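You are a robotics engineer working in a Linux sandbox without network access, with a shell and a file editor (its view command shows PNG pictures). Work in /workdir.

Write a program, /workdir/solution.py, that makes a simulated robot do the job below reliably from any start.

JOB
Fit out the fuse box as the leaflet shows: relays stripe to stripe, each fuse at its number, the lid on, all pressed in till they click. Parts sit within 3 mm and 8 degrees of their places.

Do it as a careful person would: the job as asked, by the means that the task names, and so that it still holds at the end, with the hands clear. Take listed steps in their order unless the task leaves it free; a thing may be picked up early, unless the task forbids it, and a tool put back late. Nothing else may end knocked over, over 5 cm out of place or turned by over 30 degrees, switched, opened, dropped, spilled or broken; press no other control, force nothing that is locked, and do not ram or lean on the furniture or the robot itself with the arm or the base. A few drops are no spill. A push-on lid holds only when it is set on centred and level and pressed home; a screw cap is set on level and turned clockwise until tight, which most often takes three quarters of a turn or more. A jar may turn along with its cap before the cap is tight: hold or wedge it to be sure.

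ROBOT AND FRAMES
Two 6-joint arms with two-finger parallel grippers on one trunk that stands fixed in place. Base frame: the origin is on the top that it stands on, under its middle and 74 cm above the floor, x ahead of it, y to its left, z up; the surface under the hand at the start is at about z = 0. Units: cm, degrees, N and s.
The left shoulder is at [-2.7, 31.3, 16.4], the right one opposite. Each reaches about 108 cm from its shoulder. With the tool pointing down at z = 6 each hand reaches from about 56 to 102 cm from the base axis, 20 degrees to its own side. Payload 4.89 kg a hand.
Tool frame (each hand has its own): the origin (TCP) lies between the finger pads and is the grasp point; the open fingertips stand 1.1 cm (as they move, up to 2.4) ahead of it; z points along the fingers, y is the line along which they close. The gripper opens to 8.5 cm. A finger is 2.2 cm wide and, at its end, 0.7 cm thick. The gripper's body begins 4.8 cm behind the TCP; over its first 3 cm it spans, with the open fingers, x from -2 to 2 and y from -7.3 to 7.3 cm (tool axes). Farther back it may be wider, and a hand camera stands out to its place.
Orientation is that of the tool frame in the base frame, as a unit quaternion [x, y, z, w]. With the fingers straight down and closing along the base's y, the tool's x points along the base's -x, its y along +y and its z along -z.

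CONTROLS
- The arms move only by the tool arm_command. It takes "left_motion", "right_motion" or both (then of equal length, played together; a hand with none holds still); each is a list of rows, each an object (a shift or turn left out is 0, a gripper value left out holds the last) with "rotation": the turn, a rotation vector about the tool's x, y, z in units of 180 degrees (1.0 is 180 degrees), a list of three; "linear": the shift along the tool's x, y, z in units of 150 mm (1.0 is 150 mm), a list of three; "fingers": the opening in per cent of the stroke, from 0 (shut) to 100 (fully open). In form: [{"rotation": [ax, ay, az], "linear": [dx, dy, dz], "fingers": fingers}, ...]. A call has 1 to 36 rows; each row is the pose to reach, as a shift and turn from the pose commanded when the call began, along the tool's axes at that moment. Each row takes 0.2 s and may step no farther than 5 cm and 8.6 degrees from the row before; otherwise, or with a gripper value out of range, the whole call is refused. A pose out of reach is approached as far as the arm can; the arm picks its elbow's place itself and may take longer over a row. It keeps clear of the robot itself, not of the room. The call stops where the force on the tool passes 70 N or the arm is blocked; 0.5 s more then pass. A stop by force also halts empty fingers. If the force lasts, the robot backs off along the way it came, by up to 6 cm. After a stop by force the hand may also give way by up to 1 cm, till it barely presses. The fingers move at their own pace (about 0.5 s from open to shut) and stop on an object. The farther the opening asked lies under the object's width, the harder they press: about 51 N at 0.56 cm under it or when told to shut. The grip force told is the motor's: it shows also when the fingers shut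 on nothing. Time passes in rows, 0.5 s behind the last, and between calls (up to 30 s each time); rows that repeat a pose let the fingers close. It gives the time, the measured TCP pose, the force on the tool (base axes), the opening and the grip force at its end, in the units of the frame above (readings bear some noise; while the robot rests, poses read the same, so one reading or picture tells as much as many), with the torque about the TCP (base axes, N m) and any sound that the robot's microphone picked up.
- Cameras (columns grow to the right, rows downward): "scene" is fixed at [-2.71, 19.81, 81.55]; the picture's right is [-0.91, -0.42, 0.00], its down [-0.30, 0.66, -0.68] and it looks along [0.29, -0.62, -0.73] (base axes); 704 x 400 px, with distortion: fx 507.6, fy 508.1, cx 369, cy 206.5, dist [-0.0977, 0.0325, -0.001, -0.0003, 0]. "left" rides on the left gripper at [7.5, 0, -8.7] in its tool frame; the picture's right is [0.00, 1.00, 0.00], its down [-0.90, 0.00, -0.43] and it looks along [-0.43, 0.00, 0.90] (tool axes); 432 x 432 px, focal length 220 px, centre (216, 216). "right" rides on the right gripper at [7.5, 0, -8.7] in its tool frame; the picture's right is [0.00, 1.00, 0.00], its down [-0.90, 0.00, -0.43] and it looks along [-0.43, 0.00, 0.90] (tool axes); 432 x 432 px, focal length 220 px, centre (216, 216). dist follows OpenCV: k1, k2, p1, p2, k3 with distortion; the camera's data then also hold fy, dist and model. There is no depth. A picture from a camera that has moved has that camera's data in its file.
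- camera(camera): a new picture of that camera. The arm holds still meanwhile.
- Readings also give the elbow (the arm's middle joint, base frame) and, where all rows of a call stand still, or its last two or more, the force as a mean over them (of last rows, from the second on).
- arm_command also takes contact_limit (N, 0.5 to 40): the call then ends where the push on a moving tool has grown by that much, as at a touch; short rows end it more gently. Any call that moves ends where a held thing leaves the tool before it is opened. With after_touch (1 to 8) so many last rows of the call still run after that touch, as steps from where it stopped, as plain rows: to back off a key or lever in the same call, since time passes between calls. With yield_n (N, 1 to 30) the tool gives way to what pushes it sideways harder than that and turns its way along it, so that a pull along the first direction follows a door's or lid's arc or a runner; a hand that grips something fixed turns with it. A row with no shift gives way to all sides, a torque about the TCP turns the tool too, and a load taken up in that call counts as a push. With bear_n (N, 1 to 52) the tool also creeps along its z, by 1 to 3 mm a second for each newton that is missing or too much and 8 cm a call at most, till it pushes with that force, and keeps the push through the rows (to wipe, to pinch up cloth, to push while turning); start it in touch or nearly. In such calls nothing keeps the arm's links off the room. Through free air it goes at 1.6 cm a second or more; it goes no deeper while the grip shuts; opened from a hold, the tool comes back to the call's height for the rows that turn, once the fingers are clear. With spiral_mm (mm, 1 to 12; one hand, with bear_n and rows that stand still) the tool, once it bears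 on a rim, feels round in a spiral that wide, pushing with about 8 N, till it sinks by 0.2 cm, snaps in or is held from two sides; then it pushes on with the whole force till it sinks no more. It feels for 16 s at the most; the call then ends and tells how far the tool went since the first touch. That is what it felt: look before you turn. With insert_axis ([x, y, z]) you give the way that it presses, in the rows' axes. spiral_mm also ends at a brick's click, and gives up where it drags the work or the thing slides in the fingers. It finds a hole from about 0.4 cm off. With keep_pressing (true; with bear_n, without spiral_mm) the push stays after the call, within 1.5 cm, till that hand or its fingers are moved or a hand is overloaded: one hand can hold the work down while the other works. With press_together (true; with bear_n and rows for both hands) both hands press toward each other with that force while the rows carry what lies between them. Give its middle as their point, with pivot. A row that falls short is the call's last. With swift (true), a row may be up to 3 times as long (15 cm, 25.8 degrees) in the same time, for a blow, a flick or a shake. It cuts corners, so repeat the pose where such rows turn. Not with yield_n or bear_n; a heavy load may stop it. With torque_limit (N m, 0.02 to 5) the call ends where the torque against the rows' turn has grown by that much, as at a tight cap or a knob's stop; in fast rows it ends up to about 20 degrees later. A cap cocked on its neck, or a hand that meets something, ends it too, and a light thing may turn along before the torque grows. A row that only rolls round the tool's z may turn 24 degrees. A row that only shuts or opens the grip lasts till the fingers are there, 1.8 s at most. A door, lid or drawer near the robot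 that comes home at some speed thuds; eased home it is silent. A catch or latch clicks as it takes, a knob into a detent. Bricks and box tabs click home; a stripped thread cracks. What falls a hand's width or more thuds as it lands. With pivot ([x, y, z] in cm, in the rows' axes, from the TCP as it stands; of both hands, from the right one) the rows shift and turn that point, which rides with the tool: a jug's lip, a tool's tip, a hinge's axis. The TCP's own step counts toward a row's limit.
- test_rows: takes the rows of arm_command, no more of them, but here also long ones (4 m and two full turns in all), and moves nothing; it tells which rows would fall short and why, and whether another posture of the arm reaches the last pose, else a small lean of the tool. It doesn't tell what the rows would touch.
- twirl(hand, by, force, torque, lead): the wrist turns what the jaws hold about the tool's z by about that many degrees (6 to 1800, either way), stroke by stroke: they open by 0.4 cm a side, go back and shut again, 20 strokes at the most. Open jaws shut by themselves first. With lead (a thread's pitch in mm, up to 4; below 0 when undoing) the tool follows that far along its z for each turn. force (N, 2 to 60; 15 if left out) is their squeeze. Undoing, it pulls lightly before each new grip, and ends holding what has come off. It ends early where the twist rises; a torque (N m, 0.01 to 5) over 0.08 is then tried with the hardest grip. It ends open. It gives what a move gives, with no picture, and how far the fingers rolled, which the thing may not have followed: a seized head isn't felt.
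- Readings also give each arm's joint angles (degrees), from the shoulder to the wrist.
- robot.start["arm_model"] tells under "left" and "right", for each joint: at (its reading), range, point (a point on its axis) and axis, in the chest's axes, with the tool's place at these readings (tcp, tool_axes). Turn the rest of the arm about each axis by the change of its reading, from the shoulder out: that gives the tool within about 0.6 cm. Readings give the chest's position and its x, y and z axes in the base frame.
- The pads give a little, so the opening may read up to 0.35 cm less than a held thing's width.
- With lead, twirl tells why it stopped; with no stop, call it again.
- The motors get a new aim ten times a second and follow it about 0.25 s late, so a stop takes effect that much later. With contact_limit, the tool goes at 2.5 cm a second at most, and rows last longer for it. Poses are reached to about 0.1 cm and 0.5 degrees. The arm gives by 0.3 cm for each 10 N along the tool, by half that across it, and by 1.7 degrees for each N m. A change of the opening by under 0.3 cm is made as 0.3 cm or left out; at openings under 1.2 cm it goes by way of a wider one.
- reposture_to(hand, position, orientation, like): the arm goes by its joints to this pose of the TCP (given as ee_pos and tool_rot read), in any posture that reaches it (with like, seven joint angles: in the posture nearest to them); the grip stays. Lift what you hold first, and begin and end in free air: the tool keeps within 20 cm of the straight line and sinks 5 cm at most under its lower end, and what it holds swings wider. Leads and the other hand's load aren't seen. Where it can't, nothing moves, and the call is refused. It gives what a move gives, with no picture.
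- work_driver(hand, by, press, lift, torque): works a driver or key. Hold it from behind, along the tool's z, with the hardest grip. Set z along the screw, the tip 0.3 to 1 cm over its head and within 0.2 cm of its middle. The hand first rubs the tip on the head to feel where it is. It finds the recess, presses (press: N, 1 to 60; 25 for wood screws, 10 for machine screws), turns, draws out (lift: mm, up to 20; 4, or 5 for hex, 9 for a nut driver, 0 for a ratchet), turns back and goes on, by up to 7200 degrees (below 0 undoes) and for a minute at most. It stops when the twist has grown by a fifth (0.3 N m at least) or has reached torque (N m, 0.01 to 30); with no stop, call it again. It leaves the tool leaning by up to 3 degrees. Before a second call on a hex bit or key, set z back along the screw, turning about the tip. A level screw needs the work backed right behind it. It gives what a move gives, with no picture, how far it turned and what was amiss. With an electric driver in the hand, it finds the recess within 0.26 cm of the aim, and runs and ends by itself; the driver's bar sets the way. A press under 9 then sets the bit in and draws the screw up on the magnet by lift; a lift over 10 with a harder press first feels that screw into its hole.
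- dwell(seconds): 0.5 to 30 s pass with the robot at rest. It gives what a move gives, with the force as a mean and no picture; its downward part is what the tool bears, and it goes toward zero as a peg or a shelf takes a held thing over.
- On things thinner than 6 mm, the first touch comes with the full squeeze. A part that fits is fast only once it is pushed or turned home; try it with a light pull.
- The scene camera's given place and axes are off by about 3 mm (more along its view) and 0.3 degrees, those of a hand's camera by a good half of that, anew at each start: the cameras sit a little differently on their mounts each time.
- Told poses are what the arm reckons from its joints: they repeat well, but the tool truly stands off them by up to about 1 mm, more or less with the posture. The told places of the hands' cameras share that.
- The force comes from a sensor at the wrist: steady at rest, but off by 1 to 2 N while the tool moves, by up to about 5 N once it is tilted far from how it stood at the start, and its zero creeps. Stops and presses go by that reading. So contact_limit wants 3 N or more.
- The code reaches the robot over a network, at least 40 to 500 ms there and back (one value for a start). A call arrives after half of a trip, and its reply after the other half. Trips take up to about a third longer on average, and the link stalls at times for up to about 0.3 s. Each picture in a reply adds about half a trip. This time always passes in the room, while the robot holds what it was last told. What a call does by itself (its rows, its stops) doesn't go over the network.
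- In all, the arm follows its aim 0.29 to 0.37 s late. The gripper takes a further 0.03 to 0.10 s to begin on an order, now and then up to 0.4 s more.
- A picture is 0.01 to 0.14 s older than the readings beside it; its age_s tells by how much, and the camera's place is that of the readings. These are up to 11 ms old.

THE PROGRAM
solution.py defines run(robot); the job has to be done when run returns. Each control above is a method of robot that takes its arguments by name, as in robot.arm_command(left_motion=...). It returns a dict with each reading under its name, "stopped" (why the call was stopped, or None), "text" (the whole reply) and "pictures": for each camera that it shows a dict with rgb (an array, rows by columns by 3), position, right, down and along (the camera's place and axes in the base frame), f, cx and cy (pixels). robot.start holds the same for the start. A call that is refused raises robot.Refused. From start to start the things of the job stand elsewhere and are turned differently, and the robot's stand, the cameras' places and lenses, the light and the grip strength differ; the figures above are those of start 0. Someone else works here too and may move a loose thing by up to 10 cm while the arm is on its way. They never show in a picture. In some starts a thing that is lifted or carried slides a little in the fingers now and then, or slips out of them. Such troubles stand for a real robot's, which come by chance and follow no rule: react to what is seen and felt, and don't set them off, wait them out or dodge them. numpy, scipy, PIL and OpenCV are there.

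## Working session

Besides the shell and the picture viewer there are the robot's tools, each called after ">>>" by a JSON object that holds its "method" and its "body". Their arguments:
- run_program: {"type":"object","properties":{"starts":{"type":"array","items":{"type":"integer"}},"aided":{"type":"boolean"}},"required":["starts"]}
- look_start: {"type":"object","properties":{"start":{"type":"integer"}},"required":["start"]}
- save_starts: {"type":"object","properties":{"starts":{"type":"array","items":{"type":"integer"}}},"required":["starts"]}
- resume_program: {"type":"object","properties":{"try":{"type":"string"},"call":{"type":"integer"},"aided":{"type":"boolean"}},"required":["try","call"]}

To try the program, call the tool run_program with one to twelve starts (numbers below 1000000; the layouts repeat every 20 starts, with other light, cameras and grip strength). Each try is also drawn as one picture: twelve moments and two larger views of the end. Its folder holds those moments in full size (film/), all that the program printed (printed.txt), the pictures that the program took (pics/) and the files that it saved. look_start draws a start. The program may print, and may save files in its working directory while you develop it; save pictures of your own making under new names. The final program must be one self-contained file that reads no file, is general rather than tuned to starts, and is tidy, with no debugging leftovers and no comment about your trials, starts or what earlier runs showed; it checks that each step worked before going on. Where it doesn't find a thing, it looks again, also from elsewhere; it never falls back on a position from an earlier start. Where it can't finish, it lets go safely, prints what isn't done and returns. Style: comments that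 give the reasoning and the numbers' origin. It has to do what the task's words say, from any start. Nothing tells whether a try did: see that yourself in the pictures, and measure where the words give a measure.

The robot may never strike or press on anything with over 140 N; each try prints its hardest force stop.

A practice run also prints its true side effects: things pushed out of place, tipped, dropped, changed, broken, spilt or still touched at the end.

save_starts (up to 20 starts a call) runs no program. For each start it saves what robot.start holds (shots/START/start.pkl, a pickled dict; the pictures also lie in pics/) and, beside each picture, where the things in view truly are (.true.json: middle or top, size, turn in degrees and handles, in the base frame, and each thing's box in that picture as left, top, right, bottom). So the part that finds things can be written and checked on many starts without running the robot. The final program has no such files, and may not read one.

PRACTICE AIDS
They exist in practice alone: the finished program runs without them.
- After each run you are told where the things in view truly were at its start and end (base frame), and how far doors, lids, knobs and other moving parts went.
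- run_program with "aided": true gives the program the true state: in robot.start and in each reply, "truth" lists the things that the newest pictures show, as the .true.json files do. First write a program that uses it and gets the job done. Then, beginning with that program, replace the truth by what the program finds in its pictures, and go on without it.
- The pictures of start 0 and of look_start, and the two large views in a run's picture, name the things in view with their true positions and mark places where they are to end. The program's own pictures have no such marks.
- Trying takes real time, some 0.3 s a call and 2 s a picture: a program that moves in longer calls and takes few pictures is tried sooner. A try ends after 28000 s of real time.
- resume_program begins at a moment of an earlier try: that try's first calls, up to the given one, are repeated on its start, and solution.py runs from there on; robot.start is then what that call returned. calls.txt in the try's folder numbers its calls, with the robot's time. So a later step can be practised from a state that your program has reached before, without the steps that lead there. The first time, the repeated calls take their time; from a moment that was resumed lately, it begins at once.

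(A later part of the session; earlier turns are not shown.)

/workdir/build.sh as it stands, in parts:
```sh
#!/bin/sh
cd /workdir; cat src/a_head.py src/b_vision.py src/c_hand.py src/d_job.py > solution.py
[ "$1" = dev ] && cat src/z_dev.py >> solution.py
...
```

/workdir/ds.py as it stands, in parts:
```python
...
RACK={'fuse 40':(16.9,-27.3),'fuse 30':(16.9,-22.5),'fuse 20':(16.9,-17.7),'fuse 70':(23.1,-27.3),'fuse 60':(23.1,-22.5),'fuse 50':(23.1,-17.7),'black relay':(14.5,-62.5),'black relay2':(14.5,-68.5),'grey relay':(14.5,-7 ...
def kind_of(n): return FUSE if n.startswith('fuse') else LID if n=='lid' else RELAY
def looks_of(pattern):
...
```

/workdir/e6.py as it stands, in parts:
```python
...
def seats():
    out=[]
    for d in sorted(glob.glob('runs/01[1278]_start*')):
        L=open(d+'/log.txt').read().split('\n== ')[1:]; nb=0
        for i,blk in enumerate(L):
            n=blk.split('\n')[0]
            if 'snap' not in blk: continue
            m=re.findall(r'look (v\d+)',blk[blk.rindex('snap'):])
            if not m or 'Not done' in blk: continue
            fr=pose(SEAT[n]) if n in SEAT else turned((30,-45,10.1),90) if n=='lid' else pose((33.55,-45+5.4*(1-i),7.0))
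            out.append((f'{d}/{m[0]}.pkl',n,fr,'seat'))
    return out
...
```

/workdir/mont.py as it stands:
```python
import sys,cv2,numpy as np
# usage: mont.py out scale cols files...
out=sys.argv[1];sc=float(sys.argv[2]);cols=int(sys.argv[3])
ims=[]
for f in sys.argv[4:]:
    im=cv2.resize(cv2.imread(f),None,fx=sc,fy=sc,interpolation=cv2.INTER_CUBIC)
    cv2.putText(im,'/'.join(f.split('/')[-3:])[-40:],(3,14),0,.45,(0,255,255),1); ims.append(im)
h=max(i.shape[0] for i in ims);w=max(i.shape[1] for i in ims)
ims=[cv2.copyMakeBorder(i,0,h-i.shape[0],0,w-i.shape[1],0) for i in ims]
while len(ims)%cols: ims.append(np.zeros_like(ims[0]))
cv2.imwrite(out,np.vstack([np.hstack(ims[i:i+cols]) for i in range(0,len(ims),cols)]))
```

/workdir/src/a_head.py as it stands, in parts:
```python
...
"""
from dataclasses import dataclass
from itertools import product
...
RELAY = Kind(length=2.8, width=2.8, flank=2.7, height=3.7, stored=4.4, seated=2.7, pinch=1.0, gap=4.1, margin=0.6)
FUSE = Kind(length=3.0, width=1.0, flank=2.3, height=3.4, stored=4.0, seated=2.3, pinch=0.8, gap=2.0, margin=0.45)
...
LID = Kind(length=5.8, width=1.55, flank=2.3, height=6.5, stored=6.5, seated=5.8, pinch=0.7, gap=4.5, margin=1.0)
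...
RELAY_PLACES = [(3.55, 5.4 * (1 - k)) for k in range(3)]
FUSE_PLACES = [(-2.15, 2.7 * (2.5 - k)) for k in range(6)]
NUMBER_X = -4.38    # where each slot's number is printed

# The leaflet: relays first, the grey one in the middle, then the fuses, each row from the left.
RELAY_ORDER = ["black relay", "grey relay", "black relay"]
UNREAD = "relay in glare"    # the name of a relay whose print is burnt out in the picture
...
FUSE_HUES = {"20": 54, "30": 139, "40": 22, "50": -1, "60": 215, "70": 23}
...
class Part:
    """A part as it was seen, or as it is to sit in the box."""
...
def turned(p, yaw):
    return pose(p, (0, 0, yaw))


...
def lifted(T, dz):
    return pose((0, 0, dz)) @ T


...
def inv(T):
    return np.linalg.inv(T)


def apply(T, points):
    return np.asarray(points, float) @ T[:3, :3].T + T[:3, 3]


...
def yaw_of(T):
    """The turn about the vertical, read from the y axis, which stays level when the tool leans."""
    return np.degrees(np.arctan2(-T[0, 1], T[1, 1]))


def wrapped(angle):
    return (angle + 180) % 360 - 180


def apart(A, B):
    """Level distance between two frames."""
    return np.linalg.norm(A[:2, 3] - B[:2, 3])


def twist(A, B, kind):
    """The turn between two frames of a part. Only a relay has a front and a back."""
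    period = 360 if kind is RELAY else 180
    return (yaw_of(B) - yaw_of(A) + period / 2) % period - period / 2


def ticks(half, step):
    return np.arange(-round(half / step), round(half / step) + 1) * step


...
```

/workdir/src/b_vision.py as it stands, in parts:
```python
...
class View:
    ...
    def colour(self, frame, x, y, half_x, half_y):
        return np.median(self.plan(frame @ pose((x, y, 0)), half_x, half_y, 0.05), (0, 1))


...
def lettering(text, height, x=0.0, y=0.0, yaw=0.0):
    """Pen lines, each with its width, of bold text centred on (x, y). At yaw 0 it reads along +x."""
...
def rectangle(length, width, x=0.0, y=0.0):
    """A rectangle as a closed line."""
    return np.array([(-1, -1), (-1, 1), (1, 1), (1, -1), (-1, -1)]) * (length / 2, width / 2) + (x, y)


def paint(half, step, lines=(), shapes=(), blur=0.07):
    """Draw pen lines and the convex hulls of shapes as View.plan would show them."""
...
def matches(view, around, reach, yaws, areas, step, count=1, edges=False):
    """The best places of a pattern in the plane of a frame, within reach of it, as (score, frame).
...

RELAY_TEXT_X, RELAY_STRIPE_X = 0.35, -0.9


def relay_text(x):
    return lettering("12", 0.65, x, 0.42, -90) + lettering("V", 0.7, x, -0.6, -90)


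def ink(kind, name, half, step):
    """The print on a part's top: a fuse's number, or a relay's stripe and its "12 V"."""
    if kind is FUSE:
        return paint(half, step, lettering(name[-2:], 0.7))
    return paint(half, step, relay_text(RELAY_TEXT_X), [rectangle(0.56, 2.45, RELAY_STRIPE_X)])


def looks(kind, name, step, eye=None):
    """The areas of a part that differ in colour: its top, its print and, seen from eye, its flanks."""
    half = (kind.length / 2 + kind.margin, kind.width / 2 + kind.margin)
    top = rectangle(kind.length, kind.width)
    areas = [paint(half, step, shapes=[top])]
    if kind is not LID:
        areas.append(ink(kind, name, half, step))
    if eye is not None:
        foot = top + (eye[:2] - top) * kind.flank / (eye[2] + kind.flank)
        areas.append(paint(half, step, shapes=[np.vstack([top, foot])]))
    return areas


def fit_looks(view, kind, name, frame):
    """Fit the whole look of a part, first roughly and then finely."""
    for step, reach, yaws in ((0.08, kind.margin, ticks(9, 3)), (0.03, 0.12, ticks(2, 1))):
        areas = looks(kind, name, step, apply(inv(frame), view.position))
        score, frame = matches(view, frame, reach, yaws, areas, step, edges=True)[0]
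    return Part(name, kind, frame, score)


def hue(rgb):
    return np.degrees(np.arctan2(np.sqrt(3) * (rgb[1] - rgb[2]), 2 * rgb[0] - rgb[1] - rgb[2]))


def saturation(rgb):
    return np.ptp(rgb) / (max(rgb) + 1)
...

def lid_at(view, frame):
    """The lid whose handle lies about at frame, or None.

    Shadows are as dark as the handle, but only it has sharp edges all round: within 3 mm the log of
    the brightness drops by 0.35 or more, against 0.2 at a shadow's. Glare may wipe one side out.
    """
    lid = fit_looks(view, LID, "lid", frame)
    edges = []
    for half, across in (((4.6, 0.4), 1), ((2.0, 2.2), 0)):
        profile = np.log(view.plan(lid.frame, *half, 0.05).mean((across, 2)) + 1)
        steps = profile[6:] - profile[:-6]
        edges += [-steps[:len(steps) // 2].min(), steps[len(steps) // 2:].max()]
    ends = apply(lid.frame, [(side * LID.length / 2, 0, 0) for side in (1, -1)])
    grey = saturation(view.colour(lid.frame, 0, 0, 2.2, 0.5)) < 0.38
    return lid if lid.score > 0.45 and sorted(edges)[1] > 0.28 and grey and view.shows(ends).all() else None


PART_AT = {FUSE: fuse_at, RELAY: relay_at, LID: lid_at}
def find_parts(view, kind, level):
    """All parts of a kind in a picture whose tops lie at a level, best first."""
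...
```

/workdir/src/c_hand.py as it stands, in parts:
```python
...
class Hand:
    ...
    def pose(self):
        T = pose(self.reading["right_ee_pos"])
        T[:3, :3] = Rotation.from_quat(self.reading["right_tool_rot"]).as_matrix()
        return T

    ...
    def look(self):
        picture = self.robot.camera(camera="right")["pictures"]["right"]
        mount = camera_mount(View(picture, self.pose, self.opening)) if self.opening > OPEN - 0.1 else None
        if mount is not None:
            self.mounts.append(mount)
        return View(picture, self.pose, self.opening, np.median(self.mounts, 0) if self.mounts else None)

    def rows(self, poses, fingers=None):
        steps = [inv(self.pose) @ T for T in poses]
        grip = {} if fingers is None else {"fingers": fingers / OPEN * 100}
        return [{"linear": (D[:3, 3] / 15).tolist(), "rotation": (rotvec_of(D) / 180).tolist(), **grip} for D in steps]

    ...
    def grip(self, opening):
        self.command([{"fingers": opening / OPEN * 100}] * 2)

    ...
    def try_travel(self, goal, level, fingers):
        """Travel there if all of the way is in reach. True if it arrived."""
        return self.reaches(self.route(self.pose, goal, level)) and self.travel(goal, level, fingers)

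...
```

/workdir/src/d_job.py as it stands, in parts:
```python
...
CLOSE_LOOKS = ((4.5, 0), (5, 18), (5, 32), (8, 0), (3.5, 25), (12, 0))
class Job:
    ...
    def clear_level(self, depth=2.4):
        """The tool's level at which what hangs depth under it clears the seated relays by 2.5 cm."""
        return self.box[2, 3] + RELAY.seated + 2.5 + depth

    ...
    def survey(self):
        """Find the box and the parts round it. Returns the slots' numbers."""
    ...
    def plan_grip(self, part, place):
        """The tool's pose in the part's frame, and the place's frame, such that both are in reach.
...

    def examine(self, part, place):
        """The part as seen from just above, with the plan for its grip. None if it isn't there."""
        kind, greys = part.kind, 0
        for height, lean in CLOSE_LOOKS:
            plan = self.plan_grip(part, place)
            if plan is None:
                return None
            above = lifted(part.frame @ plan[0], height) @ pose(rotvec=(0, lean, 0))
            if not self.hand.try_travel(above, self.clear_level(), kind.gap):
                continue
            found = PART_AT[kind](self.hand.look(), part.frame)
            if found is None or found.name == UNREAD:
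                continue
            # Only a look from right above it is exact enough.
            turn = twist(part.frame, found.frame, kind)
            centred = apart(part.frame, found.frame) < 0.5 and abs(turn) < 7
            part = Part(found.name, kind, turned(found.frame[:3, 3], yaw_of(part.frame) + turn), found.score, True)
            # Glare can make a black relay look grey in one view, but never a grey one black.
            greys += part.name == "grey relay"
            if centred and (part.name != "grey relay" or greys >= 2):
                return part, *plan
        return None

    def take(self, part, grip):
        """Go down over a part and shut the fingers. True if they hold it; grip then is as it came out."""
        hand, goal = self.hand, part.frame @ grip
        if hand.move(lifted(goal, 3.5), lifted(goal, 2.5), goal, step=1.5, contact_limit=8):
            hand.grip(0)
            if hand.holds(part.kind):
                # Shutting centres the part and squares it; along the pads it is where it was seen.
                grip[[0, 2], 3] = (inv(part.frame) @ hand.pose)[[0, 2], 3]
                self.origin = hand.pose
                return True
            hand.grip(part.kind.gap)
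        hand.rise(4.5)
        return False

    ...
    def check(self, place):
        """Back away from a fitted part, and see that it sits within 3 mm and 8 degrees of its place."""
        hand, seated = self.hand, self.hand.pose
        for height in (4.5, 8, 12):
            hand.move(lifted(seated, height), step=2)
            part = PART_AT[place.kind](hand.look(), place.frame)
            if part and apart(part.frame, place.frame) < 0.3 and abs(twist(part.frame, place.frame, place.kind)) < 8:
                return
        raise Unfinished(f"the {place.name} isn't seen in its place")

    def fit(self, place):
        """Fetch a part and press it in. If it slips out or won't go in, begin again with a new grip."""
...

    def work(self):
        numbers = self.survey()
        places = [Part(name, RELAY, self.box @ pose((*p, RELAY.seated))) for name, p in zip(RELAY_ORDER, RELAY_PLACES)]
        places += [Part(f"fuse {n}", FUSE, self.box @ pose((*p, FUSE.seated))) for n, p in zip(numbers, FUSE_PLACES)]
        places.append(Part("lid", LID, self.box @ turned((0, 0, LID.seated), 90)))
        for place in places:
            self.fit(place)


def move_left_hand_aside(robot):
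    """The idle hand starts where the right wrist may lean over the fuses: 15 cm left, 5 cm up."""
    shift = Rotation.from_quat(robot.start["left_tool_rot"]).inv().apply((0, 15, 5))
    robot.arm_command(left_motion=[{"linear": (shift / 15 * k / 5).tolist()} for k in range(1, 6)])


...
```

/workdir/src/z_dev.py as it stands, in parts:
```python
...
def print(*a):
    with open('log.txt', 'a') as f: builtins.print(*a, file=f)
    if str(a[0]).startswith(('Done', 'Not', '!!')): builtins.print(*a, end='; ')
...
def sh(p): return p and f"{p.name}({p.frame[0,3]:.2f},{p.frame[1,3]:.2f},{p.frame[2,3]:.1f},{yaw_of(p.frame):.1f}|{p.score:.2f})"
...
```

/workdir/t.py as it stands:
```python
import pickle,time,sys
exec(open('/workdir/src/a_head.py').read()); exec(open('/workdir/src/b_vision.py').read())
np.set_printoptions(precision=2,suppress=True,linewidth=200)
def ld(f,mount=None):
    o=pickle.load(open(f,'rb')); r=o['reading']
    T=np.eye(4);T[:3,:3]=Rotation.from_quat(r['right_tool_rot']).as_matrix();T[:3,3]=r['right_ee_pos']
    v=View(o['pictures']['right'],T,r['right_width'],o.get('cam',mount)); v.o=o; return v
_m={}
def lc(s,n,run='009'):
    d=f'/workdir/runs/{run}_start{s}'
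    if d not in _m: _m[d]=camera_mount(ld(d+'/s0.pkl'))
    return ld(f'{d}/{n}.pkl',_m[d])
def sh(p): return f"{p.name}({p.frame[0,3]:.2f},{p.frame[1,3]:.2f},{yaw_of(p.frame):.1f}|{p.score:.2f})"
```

View /tmp/a.png

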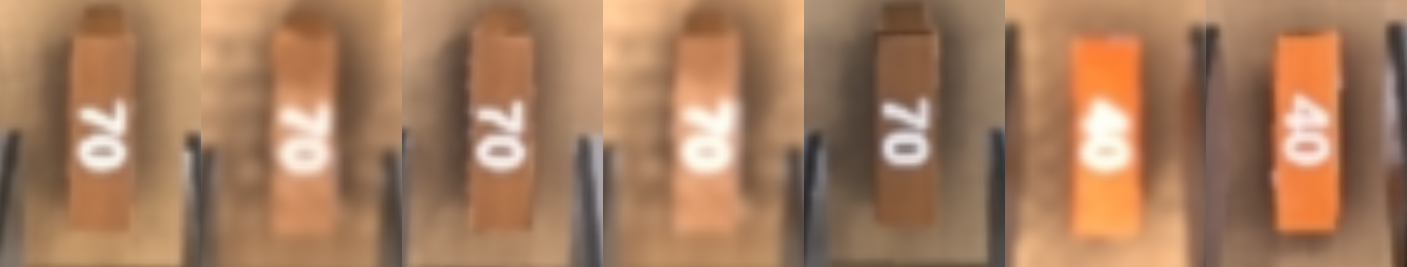

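```bash
cd /workdir && python3 - <<'EOF'
p='src/b_vision.py'; s=open(p).read()
a=s.index('RELAY_TEXT_X, RELAY_STRIPE_X ='); b=s.index('def lid_at')
s=s[:a]+'''RELAY_TEXT_X, RELAY_STRIPE_X = 0.35, -0.9


def wording(kind, name, x=0.0):
    """The text on a part's top, centred on x: a fuse's number, or a relay's "12 V"."""
    if kind is FUSE:
        return lettering(name[-2:], 0.7, x)
    return lettering("12", 0.65, x, 0.42, -90) + lettering("V", 0.7, x, -0.6, -90)


def looks(kind, name, step, eye=None):
    """The areas of a part that differ in colour: its top, its print and, seen from eye, its flanks."""
    half = (kind.length / 2 + kind.margin, kind.width / 2 + kind.margin)
    top = rectangle(kind.length, kind.width)
    areas = [paint(half, step, shapes=[top])]
    if kind is FUSE:
        areas.append(paint(half, step, wording(kind, name)))
    if kind is RELAY:
        areas.append(paint(half, step, wording(kind, name, RELAY_TEXT_X), [rectangle(0.56, 2.45, RELAY_STRIPE_X)]))
    if eye is not None:
        foot = top + (eye[:2] - top) * kind.flank / (eye[2] + kind.flank)
        areas.append(paint(half, step, shapes=[np.vstack([top, foot])]))
    return areas


def fit_looks(view, kind, name, frame):
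    """Fit the whole look of a part near frame, first roughly and then finely."""
    for step, reach, yaws in ((0.08, kind.margin, ticks(9, 3)), (0.03, 0.12, ticks(2, 1))):
        areas = looks(kind, name, step, apply(inv(frame), view.position))
        score, frame = matches(view, frame, reach, yaws, areas, step, edges=True)[0]
    return Part(name, kind, frame, score)


def read(view, kind, names, frame, turns):
    """Of several names and turns of a part, the one whose text fits best: that score, and the part."""
    x, half = (RELAY_TEXT_X, (0.6, 1.15)) if kind is RELAY else (0, (0.85, 0.35))
    readings = []
    for name, turn in product(names, turns):
        part = fit_looks(view, kind, name, frame @ turned((0, 0, 0), turn))
        text = [paint(half, 0.05, wording(kind, name))]
        readings.append((matches(view, part.frame @ pose((x, 0, 0)), 0.15, [0], text, 0.05, edges=True)[0][0], part))
    return max(readings, key=lambda reading: reading[0])


def hue(rgb):
    return np.degrees(np.arctan2(np.sqrt(3) * (rgb[1] - rgb[2]), 2 * rgb[0] - rgb[1] - rgb[2]))


def saturation(rgb):
    return np.ptp(rgb) / (max(rgb) + 1)


def fuse_at(view, frame):
    """The fuse whose top lies about at frame, or None.

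    Glare pales a colour but leaves its hue within 10 degrees. That narrows it to one number, or for
    orange and brown to two, and the text decides. Outline and text together score 1.1 or more even
    where the yellow one's thin print is washed out; the edge of a wooden rack stays under 1.
    """
    body = (view.colour(frame, 1.0, 0, 0.2, 0.2) + view.colour(frame, -1.0, 0, 0.2, 0.2)) / 2
    names = [f"fuse {number}" for number, colour in FUSE_HUES.items() if abs(wrapped(hue(body) - colour)) < 15]
    if not names or saturation(body) < 0.2:
        return None
    legible, fuse = read(view, FUSE, names, frame, (0, 180))
    return fuse if legible + fuse.score > 1.0 else None


def relay_at(view, frame):
    """The relay whose top lies about at frame, or None.

    Any bright edge may pass for the stripe, so the text decides which way round it stands: it
    scores 0.4 or more, and up to 0.3 when turned. The black top is a third as bright as the stripe,
    the grey one about two thirds; glare raises both, and may burn the grey one out to a white square.
    """
    if saturation(view.colour(frame, 0, 0, 1.0, 1.0)) > 0.35:
        return None
    legible, relay = read(view, RELAY, [UNREAD], frame, (0, 90, 180, 270))
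    if legible > 0.35 and legible + relay.score > 0.85:
        body, stripe = (view.colour(relay.frame, x, 0, 0.15, 1.0).mean() for x in (1.0, RELAY_STRIPE_X))
        relay.name = "black relay" if body < 0.53 * stripe else "grey relay"
        return relay
    # A blank square has no front; take the one that needs the least turn of the hand.
    relay.frame = turned(relay.frame[:3, 3], (yaw_of(relay.frame) + 45) % 90 - 45)
    return relay if relay.score > 0.45 and view.colour(relay.frame, 0, 0, 1.0, 1.0).mean() > 210 else None


'''+s[b:]
open(p,'w').write(s)
EOF
cat > ev.py <<'EOF'
"""regression over all stored pictures: python3 ev.py 'runs/glob' [far]"""
from ds import *
import multiprocessing as mp,os,collections,t
cv2.setNumThreads(1)
G=sys.argv[1:]
src=open('e6.py').read(); exec(src[src.index('SEAT='):src.index('def job')].replace("sorted(glob.glob('runs/01[1278]_start*'))","sorted(sum((glob.glob(g) for g in G),[]))").replace(" or 'Not done' in blk",""))
last=[0]; _read=t.read
def rd(*a):
    r=_read(*a); last[0]=r[0]; return r
t.read=rd
def job(d):
    f,n,fr,w=d; v=ld(f)
    if w!='far':
        k=kind_of(n.replace('none ','')); last[0]=0; p=PART_AT[k](v,fr@pose((0.1,-0.1,0)))
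        return (f,n,w,p and p.name,p and (p.score,p.score+last[0],*(p.frame-fr)[:2,3],twist(fr,p.frame,k)))
    k=kind_of(n); o=[]
    for p in find_parts(v,k,k.stored):
        x,y=p.frame[0,3]-30,p.frame[1,3]+45
        if x>-5.8 and abs(y)<(20 if x>5.8 else 8.2): continue
        m=min(RACK,key=lambda n:np.hypot(*(p.frame[:2,3]-RACK[n])))
        o.append((m if np.hypot(*(p.frame[:2,3]-RACK[m]))<0.8 and kind_of(m) is k else None,p.name,sh(p)))
    return (f,n,w,o)
D=seats()+[(*d,'close') for g in G for d in looks_of(g)]
D+=[(f'{d}/v{i:02d}.pkl',n,None,'far') for g in G for d in sorted(glob.glob(g)) for i,n in((3,'fuse'),(4,'relay'),(4,'lid'))]
with mp.Pool(2) as P: R=P.map(job,D,4)
for w in('close','seat'):
  for g in ('black','grey','fuse 20','fuse 70','fuse','lid','none'):
    S=[r for r in R if r[1].startswith(g) and r[2]==w]; ok=[r for r in S if r[3]==r[1] or g=='none' and not r[3] or w=='seat' and r[3]]
    if not S: continue
    A=np.array([r[4] or (0,)*5 for r in ok])
    print(w,g,len(ok),'/',len(S),'score',np.percentile(A[:,0],[0,50]),'sum',np.percentile(A[:,1],[0,10]),'dx',np.percentile(A[:,2],[0,50,100]),'dy',np.percentile(A[:,3],[0,50,100]),'yaw',np.percentile(A[:,4],[0,100]))
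    for r in [r for r in S if r not in ok][:10]: print('    ',r[0][5:],r[1],r[3],r[4] and np.array(r[4]))
for f,n,w,o in [r for r in R if r[2]=='far']:
    good=sum(m is not None for m,a,b in o) if n!='lid' else len(o)
    bad=[f'{m}?={b}' for m,a,b in o if n!='lid' and (m or '').replace('relay2','relay')!=a]
    if bad or good!={'fuse':6,'relay':3,'lid':1}[n]: print(f[5:],n,good,bad or [b for m,a,b in o])
EOF
time python3 ev.py 'runs/01[28]_start*' 'runs/021_start*'
```

```text
close black 43 / 44 score [0.84 0.89] sum [1.63 1.64] dx [-0.11 -0.06  0.02] dy [-0.02  0.01  0.11] yaw [-1.  1.]
     018_start31/v12.pkl black relay grey relay [ 0.77  1.49 -0.03  0.03  0.  ]
close grey 22 / 32 score [0.47 0.78] sum [0.86 1.26] dx [-0.17 -0.06  0.02] dy [-0.05 -0.02  0.09] yaw [-1.  2.]
     018_start25/v13.pkl grey relay relay in glare [ 0.46  0.79 -0.09 -0.05  0.  ]
     018_start25/v14.pkl grey relay relay in glare [0.63 0.73 0.02 0.01 0.  ]
     018_start25/v15.pkl grey relay relay in glare [ 0.55  0.6   0.02 -0.02  1.  ]
     018_start25/v23.pkl grey relay relay in glare [ 0.61  0.79  0.02 -0.02  0.  ]
     018_start25/v24.pkl grey relay relay in glare [ 0.58  0.77 -0.01  0.01  0.  ]
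     021_start25/v07.pkl grey relay relay in glare [ 0.54  0.83 -0.11 -0.05  0.  ]
     021_start27/v09.pkl grey relay relay in glare [0.78 0.82 0.02 0.01 0.  ]
     021_start27/v10.pkl grey relay relay in glare [ 0.71  0.96 -0.01  0.01  0.  ]
     021_start27/v11.pkl grey relay relay in glare [ 0.77  0.97 -0.01 -0.02  0.  ]
     021_start31/v08.pkl grey relay relay in glare [ 0.57  0.73 -0.06 -0.05  0.  ]
close fuse 20 19 / 19 score [0.68 0.8 ] sum [1.25 1.41] dx [-0.14 -0.01  0.05] dy [-0.05  0.01  0.06] yaw [-1.  1.]
close fuse 70 19 / 19 score [0.7  0.77] sum [1.51 1.56] dx [-0.11  0.02  0.05] dy [-0.05  0.01  0.07] yaw [-2.  2.]
close fuse 111 / 111 score [0.68 0.82] sum [1.25 1.49] dx [-0.14 -0.01  0.07] dy [-0.06  0.01  0.07] yaw [-2.  2.]
close lid 17 / 17 score [0.65 0.85] sum [0.65 0.79] dx [-0.1   0.02  0.13] dy [-0.19 -0.08  0.1 ] yaw [-1.  1.]
close none 12 / 12 score [0. 0.] sum [0. 0.] dx [0. 0. 0.] dy [0. 0. 0.] yaw [0. 0.]
seat black 39 / 39 score [0.82 0.88] sum [1.61 1.65] dx [-0.19 -0.06  0.07] dy [-0.13  0.01  0.14] yaw [-1.  1.]
seat grey 18 / 18 score [0.71 0.76] sum [1.47 1.49] dx [-0.22 -0.06  0.1 ] dy [-0.07  0.01  0.09] yaw [-1.  1.]
seat fuse 20 18 / 18 score [0.75 0.83] sum [1.2  1.34] dx [-0.19 -0.05  0.02] dy [-0.05 -0.01  0.09] yaw [-1.  1.]
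seat fuse 70 17 / 17 score [0.74 0.81] sum [1.59 1.61] dx [-0.15 -0.03  0.02] dy [-0.05  0.01  0.06] yaw [0. 2.]
seat fuse 104 / 104 score [0.74 0.82] sum [1.2  1.47] dx [-0.19 -0.03  0.07] dy [-0.07  0.01  0.09] yaw [-1.  2.]
seat lid 14 / 14 score [0.64 0.72] sum [0.64 0.68] dx [-0.03 -0.01  0.05] dy [-0.14 -0.01  0.07] yaw [0. 0.]
018_start25/v04.pkl relay 3 ['grey relay?=relay in glare(14.56,-74.44,-0.0|0.80)']
018_start27/v04.pkl relay 3 ['grey relay?=relay in glare(14.59,-74.49,-0.0|0.75)']
018_start31/v04.pkl relay 3 ['black relay2?=grey relay(14.55,-68.49,-1.0|0.66)', 'grey relay?=relay in glare(14.63,-74.46,-0.0|0.54)', 'None?=relay in glare(12.60,-68.52,-0.0|0.48)']
021_start25/v04.pkl relay 3 ['grey relay?=relay in glare(14.56,-74.45,-0.0|0.74)']
021_start27/v04.pkl relay 3 ['black relay2?=grey relay(14.59,-68.50,-0.0|0.66)', 'grey relay?=relay in glare(14.61,-74.47,-1.0|0.57)']
021_start31/v04.pkl relay 3 ['black relay2?=grey relay(14.53,-68.47,-0.0|0.68)', 'grey relay?=relay in glare(14.58,-74.45,-0.0|0.57)', 'None?=relay in glare(12.57,-68.50,1.0|0.49)']
real	3m5.111s
user	5m55.544s
sys	0m3.467s
```

```bash
cd /workdir && for s in 25 27 31; do sed -n '/== grey/,/== black/p' runs/021_start$s/log.txt | grep "reads\|look" | cut -c1-100 | tr '\n' ';' | sed 's/  */ /g'; echo; grep -B3 -A6 "no click" runs/021_start$s/log.txt | cut -c1-210; done; python3 mont.py /tmp/a.png 0.8 6 runs/021_start27/v{07,08,09,10,11,12,13}.png runs/021_start25/v2{4,5}.png runs/021_start31/v2{5,6,7}.png
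```

```text
 look v07 [ 14.81 -74.43 9.33] ; reads relay in glare(14.40,-74.56,4.4,-0.0|0.54); look v08 [ 14.82 -74.46 9.9 ] ; reads grey relay(14.43,-74.50,4.4,1.0|0.68); look v09 [ 14.72 -74.45 9.85] ; reads grey relay(14.40,-74.47,4.4,2.0|0.58); look v10 [ 33.84 -45.04 12.22] ; reads grey relay(33.54,-45.01,7.0,-0.0|0.77);
  60s n3 [ 33.94 -39.67  10.21] err [ 0.06 -0.06 -0.05] F [-0.3, 0.2, 0.9] w 2.81 ['contact_limit']  
  65s n18 [ 33.97 -39.67   8.55] err [ 0.03  0.   -1.66] F [-11.3, 0.1, 44.9] w 2.81 ['bear_n']  
  67s n8 [ 33.93 -39.64   8.51] err [-0.04  0.03 -0.04] F [-0.2, -0.1, 0.7] w 2.81 ['bear_n']  
!! no click 45
  76s n3 [ 33.78 -39.55   7.49] err [-0.15  0.09 -1.02] F [0.9, -0.4, 1.9] w 2.81 ['bear_n'] {'went': [-0.02, 0.08, -0.82], 'heard': 'snap'} STOP : it sank and bears again, or is held from two sides; the comman
  78s n2 [ 33.77 -39.55   7.48] err [-0.01  0.   -0.01] F [0.2, -0.2, 1.1] w 4.09   
  80s n4 [ 33.8  -39.56  11.99] err [ 0.03 -0.01  0.01] F [0.3, 0.0, 0.2] w 4.09   
  look v06 [ 33.8  -39.56  11.99] 
    reads black relay(33.49,-39.53,7.0,-0.0|0.89)
== grey relay
--
  134s n3 [ 33.93 -50.45  10.33] err [ 0.05 -0.04  0.01] F [-0.1, 0.3, 0.8] w 2.81 ['contact_limit']  
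  138s n18 [ 33.93 -50.44   8.62] err [ 0.    0.01 -1.71] F [-10.7, 6.4, 44.5] w 2.81 ['bear_n']  
  141s n8 [ 33.93 -50.44   8.62] err [0. 0. 0.] F [0.4, -0.3, 1.1] w 2.81 ['bear_n']  
!! no click 45
  147s n3 [ 33.82 -50.45   7.53] err [-0.11 -0.01 -1.09] F [-0.5, -0.7, 2.8] w 2.81 ['bear_n'] {'went': [-0.11, 0.03, -1.09], 'heard': 'snap'} STOP : it sank and bears again, or is held from two sides; the comm
  149s n2 [ 33.82 -50.45   7.53] err [0. 0. 0.] F [-0.2, -0.1, 1.3] w 4.09   
  151s n4 [ 33.83 -50.41  11.98] err [ 0.01  0.04 -0.05] F [0.3, 0.3, 0.6] w 4.09   
  look v12 [ 33.83 -50.41  11.98] 
    reads black relay(33.54,-50.38,7.0,-0.0|0.87)
== fuse 40
 look v07 [ 14.97 -68.54 9.5 ] ; reads black relay(14.48,-68.50,4.4,-0.0|0.87); look v08 [ 14.86 -74.47 9.34] ; reads grey relay(14.50,-74.52,4.4,-0.0|0.70); look v09 [ 14.75 -74.55 9.87] ; reads relay in glare(14.53,-74.49,4.4,-0.0|0.78); look v10 [ 14.82 -74.51 9.87] ; reads relay in glare(14.50,-74.49,4.4,-0.0|0.70); look v11 [ 14.75 -74.58 12.83] ; reads relay in glare(14.50,-74.52,4.4,-0.0|0.77); look v12 [ 14.75 -74.49 8.4 ] ; reads grey relay(14.47,-74.52,4.4,-0.0|0.74); look v13 [ 33.84 -44.99 11.99] ; reads grey relay(33.56,-44.99,7.0,-0.0|0.83);
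 look v07 [ 14.75 -68.49 9.38] ; reads black relay(14.48,-68.47,4.4,-0.0|0.89); look v08 [ 14.86 -74.48 9.44] ; reads relay in glare(14.45,-74.56,4.4,-0.0|0.57); look v09 [ 14.92 -74.4 9.82] ; reads grey relay(14.45,-74.50,4.4,1.0|0.65); look v10 [ 14.65 -74.54 9.86] ; reads grey relay(14.45,-74.50,4.4,-0.0|0.58); look v11 [ 33.83 -45.1 12.01] ; reads grey relay(33.47,-45.05,7.0,1.0|0.74);
  60s n3 [ 33.92 -39.63  10.19] err [ 0.05 -0.01 -0.05] F [-1.0, -0.1, 0.4] w 2.79 ['contact_limit']  
  64s n18 [ 33.94 -39.63   8.55] err [ 0.02  0.   -1.64] F [-13.3, 3.1, 44.3] w 2.79 ['bear_n']  
  66s n8 [ 33.94 -39.63   8.55] err [0. 0. 0.] F [-2.1, -0.2, 3.7] w 2.79 ['bear_n']  
!! no click 45
  72s n3 [ 33.8  -39.69   7.82] err [-0.14 -0.06 -0.73] F [-0.2, -0.1, 1.8] w 2.79 ['bear_n'] {'went': [-0.14, -0.06, -0.72]} STOP : it sank and bears again, or is held from two sides; the commanded pose is now
  77s n18 [ 33.85 -39.65   7.43] err [ 0.05  0.04 -0.39] F [-14.4, 5.4, 51.6] w 2.79 ['bear_n'] {'heard': 'snap'} 
  79s n8 [ 33.82 -39.66   7.44] err [-0.03 -0.01  0.01] F [-1.7, 0.3, 4.2] w 2.79 ['bear_n']  
  80s n2 [ 33.79 -39.68   7.34] err [-0.03 -0.02 -0.1 ] F [-0.6, -0.5, 1.0] w 4.16   
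  82s n4 [ 33.77 -39.67  11.85] err [-0.02  0.01  0.01] F [-0.1, -0.8, 0.5] w 4.16   
  look v06 [ 33.77 -39.67  11.85] 
```

View /tmp/a.png

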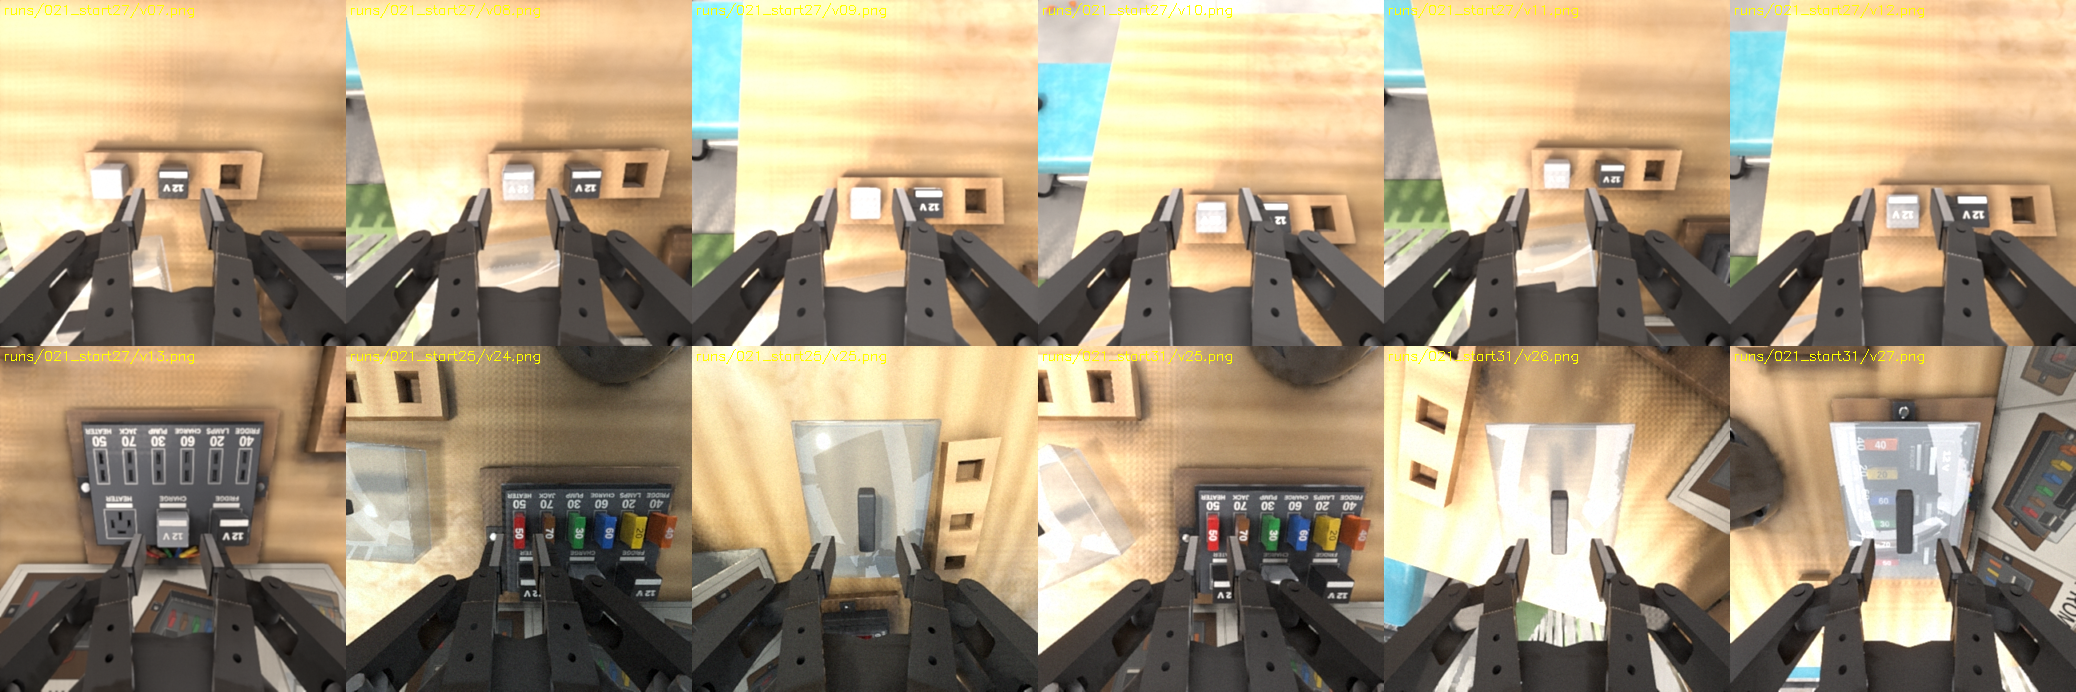

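```bash
cd /workdir && cat > e9.py <<'EOF'
from ds import *
import t
D=[d for d in looks_of('runs/018_start*') if d[1] in('black relay','grey relay')]; D=[d for d in D if d[0][13+2:13+4] not in('25','27','31')][::2]
V=[(ld(f),n,fr) for f,n,fr in D]
def ev():
    P=[t.fit_looks(v,t.RELAY,n,fr) for v,n,fr in V]; dx=np.array([p.frame[0,3]-14.5 for p in P]); g=np.array([n[0]=='g' for v,n,fr in V])
    return f'{np.mean([p.score for p in P]):.4f} dx black {dx[~g].mean():.3f} grey {dx[g].mean():.3f}'
print(len(V))
for tx,sx in((.35,-.9),(.32,-.9),(.29,-.9),(.35,-.93),(.32,-.93),(.29,-.93),(.32,-.96),(.29,-.96),(.26,-.96),(.38,-.9),(.35,-.87)):
    t.RELAY_TEXT_X,t.RELAY_STRIPE_X=tx,sx; print(tx,sx,ev())
import collections; S=collections.defaultdict(list)
for d in glob.glob('runs/01[8]_start*')+glob.glob('runs/021_start*'):
    for blk in open(d+'/log.txt').read().split('\n== ')[1:]:
        n=blk.split('\n')[0]; rows=re.findall(r'n(\d+) \[([^\]]*)\] err \[([^\]]*)\] F \[([^\]]*)\](.*)',blk)
        i=[k for k,r in enumerate(rows) if r[0]=='18' and 'bear' in r[4]]
        if not i: continue
        i=i[0]; P=lambda r,j=1:np.array(r[j].replace(',',' ').split(),float)
        aim=P(rows[i-1])-P(rows[i-1],2); last=[r for r in rows if 'bear' in r[4]][-1]
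        S[n.split()[-1] if 'relay' in n else n.split()[0]].append((*(P(last)-aim)[:2],*P(last,3)[:2],'snap' in rows[i][4]))
for k,A in S.items():
    A=np.array(A); print(k,len(A),'seat-aim',A[:,:2].mean(0),A[:,:2].std(0),'F',A[:,2:4].mean(0),'first',A[:,4].mean(), 'failed dx',A[A[:,4]==0][:,:2].tolist())
EOF
python3 e9.py
```

```text
20
0.35 -0.9 0.8147 dx black -0.055 grey -0.055
0.32 -0.9 0.8135 dx black -0.042 grey -0.055
0.29 -0.9 0.8060 dx black -0.038 grey -0.055
0.35 -0.93 0.8097 dx black -0.035 grey -0.051
0.32 -0.93 0.8123 dx black -0.028 grey -0.051
0.29 -0.93 0.8111 dx black -0.013 grey -0.048
0.32 -0.96 0.8061 dx black -0.004 grey -0.048
0.29 -0.96 0.8089 dx black 0.006 grey -0.046
0.26 -0.96 0.8067 dx black 0.016 grey -0.040
0.38 -0.9 0.8107 dx black -0.064 grey -0.055
0.35 -0.87 0.8130 dx black -0.074 grey -0.066
relay 39 seat-aim [-0.07 -0.01] [0.03 0.02] F [-2.88  0.5 ] first 0.8717948717948718 failed dx [[-0.010000000000005116, 0.0], [-0.00999999999999801, -0.00999999999999801], [-0.09999999999999432, 0.060000000000002274], [-0.060000000000002274, -0.03999999999999915], [-0.05000000000000426, -0.03999999999999204]]
fuse 68 seat-aim [-0.03 -0.01] [0.03 0.03] F [-1.88 -0.32] first 1.0 failed dx []
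lid 11 seat-aim [-0.02 -0.02] [0.03 0.05] F [-0.12  0.55] first 1.0 failed dx []
```

```bash
cd /workdir && python3 - <<'EOF'
p='src/a_head.py'; s=open(p).read()
s=s.replace('''def twist(A, B, kind):
    """The turn between two frames of a part. Only a relay has a front and a back."""
    period = 360 if kind is RELAY else 180
    return (yaw_of(B) - yaw_of(A) + period / 2) % period - period / 2
''','''def twist(frame, part):
    """The least turn from a frame to a part. Only a relay whose stripe shows has a front."""
    period = 90 if part.name == UNREAD else 360 if part.kind is RELAY else 180
    return (yaw_of(part.frame) - yaw_of(frame) + period / 2) % period - period / 2
''')
s=s.replace('''NUMBER_X = -4.38    # where each slot's number is printed
''','''NUMBER_X = -4.38    # where each slot's number is printed
SEAT_X = -0.06      # a seated part stands this far from the middle of its printed outline
''')
s=s.replace("from dataclasses import","from collections import Counter\nfrom dataclasses import")
open(p,'w').write(s)
p='src/b_vision.py'; s=open(p).read()
s=s.replace("turned(relay.frame[:3, 3], (yaw_of(relay.frame) + 45) % 90 - 45)","turned(relay.frame[:3, 3], twist(pose(), relay))")
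open(p,'w').write(s)
p='src/d_job.py'; s=open(p).read()
a=s.index('    def examine'); b=s.index('    def take')
s=s[:a]+'''    def examine(self, part, place):
        """The part as seen from just above, with the plan for its grip. None if it isn't there.

        One look will do, except for the grey relay. Glare can make a black one look grey, so that
        takes two looks. If it shows only as a white square it takes four, in the hope of seeing its
        stripe; failing that, the keyed socket will take it the right way round only.
        """
        kind, evidence = part.kind, Counter()
        for height, lean in CLOSE_LOOKS:
            plan = self.plan_grip(part, place)
            if plan is None:
                return None
            above = lifted(part.frame @ plan[0], height) @ pose(rotvec=(0, lean, 0))
            arrived = self.hand.try_travel(above, self.clear_level(), kind.gap)
            if arrived and (found := PART_AT[kind](self.hand.look(), part.frame)):
                name = "grey relay" if found.name == UNREAD else found.name
                evidence[name] += {"grey relay": 0.5, UNREAD: 0.25}.get(found.name, 1)
                turn = twist(part.frame, found)
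                centred = apart(part.frame, found.frame) < 0.5 and abs(turn) < 7    # else the look was askew
                part = Part(name, kind, turned(found.frame[:3, 3], yaw_of(part.frame) + turn), found.score, True)
                if centred and evidence[name] >= 1:
                    return part, *plan
        return None

'''+s[b:]
s=s.replace("abs(twist(part.frame, place.frame, place.kind)) < 8","abs(twist(place.frame, part)) < 8")
a=s.index('    def work'); b=s.index('def move_left')
s=s[:a]+'''    def work(self):
        fuses = [f"fuse {number}" for number in self.survey()]
        for kind, names, places in ((RELAY, RELAY_ORDER, RELAY_PLACES), (FUSE, fuses, FUSE_PLACES)):
            for name, (x, y) in zip(names, places):
                self.fit(Part(name, kind, self.box @ pose((x + SEAT_X, y, kind.seated))))
        self.fit(Part("lid", LID, self.box @ turned((0, 0, LID.seated), 90)))


'''+s[b:]
open(p,'w').write(s)
s=open('ev.py').read().replace("twist(fr,p.frame,k)","twist(fr,p)"); open('ev.py','w').write(s)
EOF
./build.sh dev
```

```text
(no output)
```

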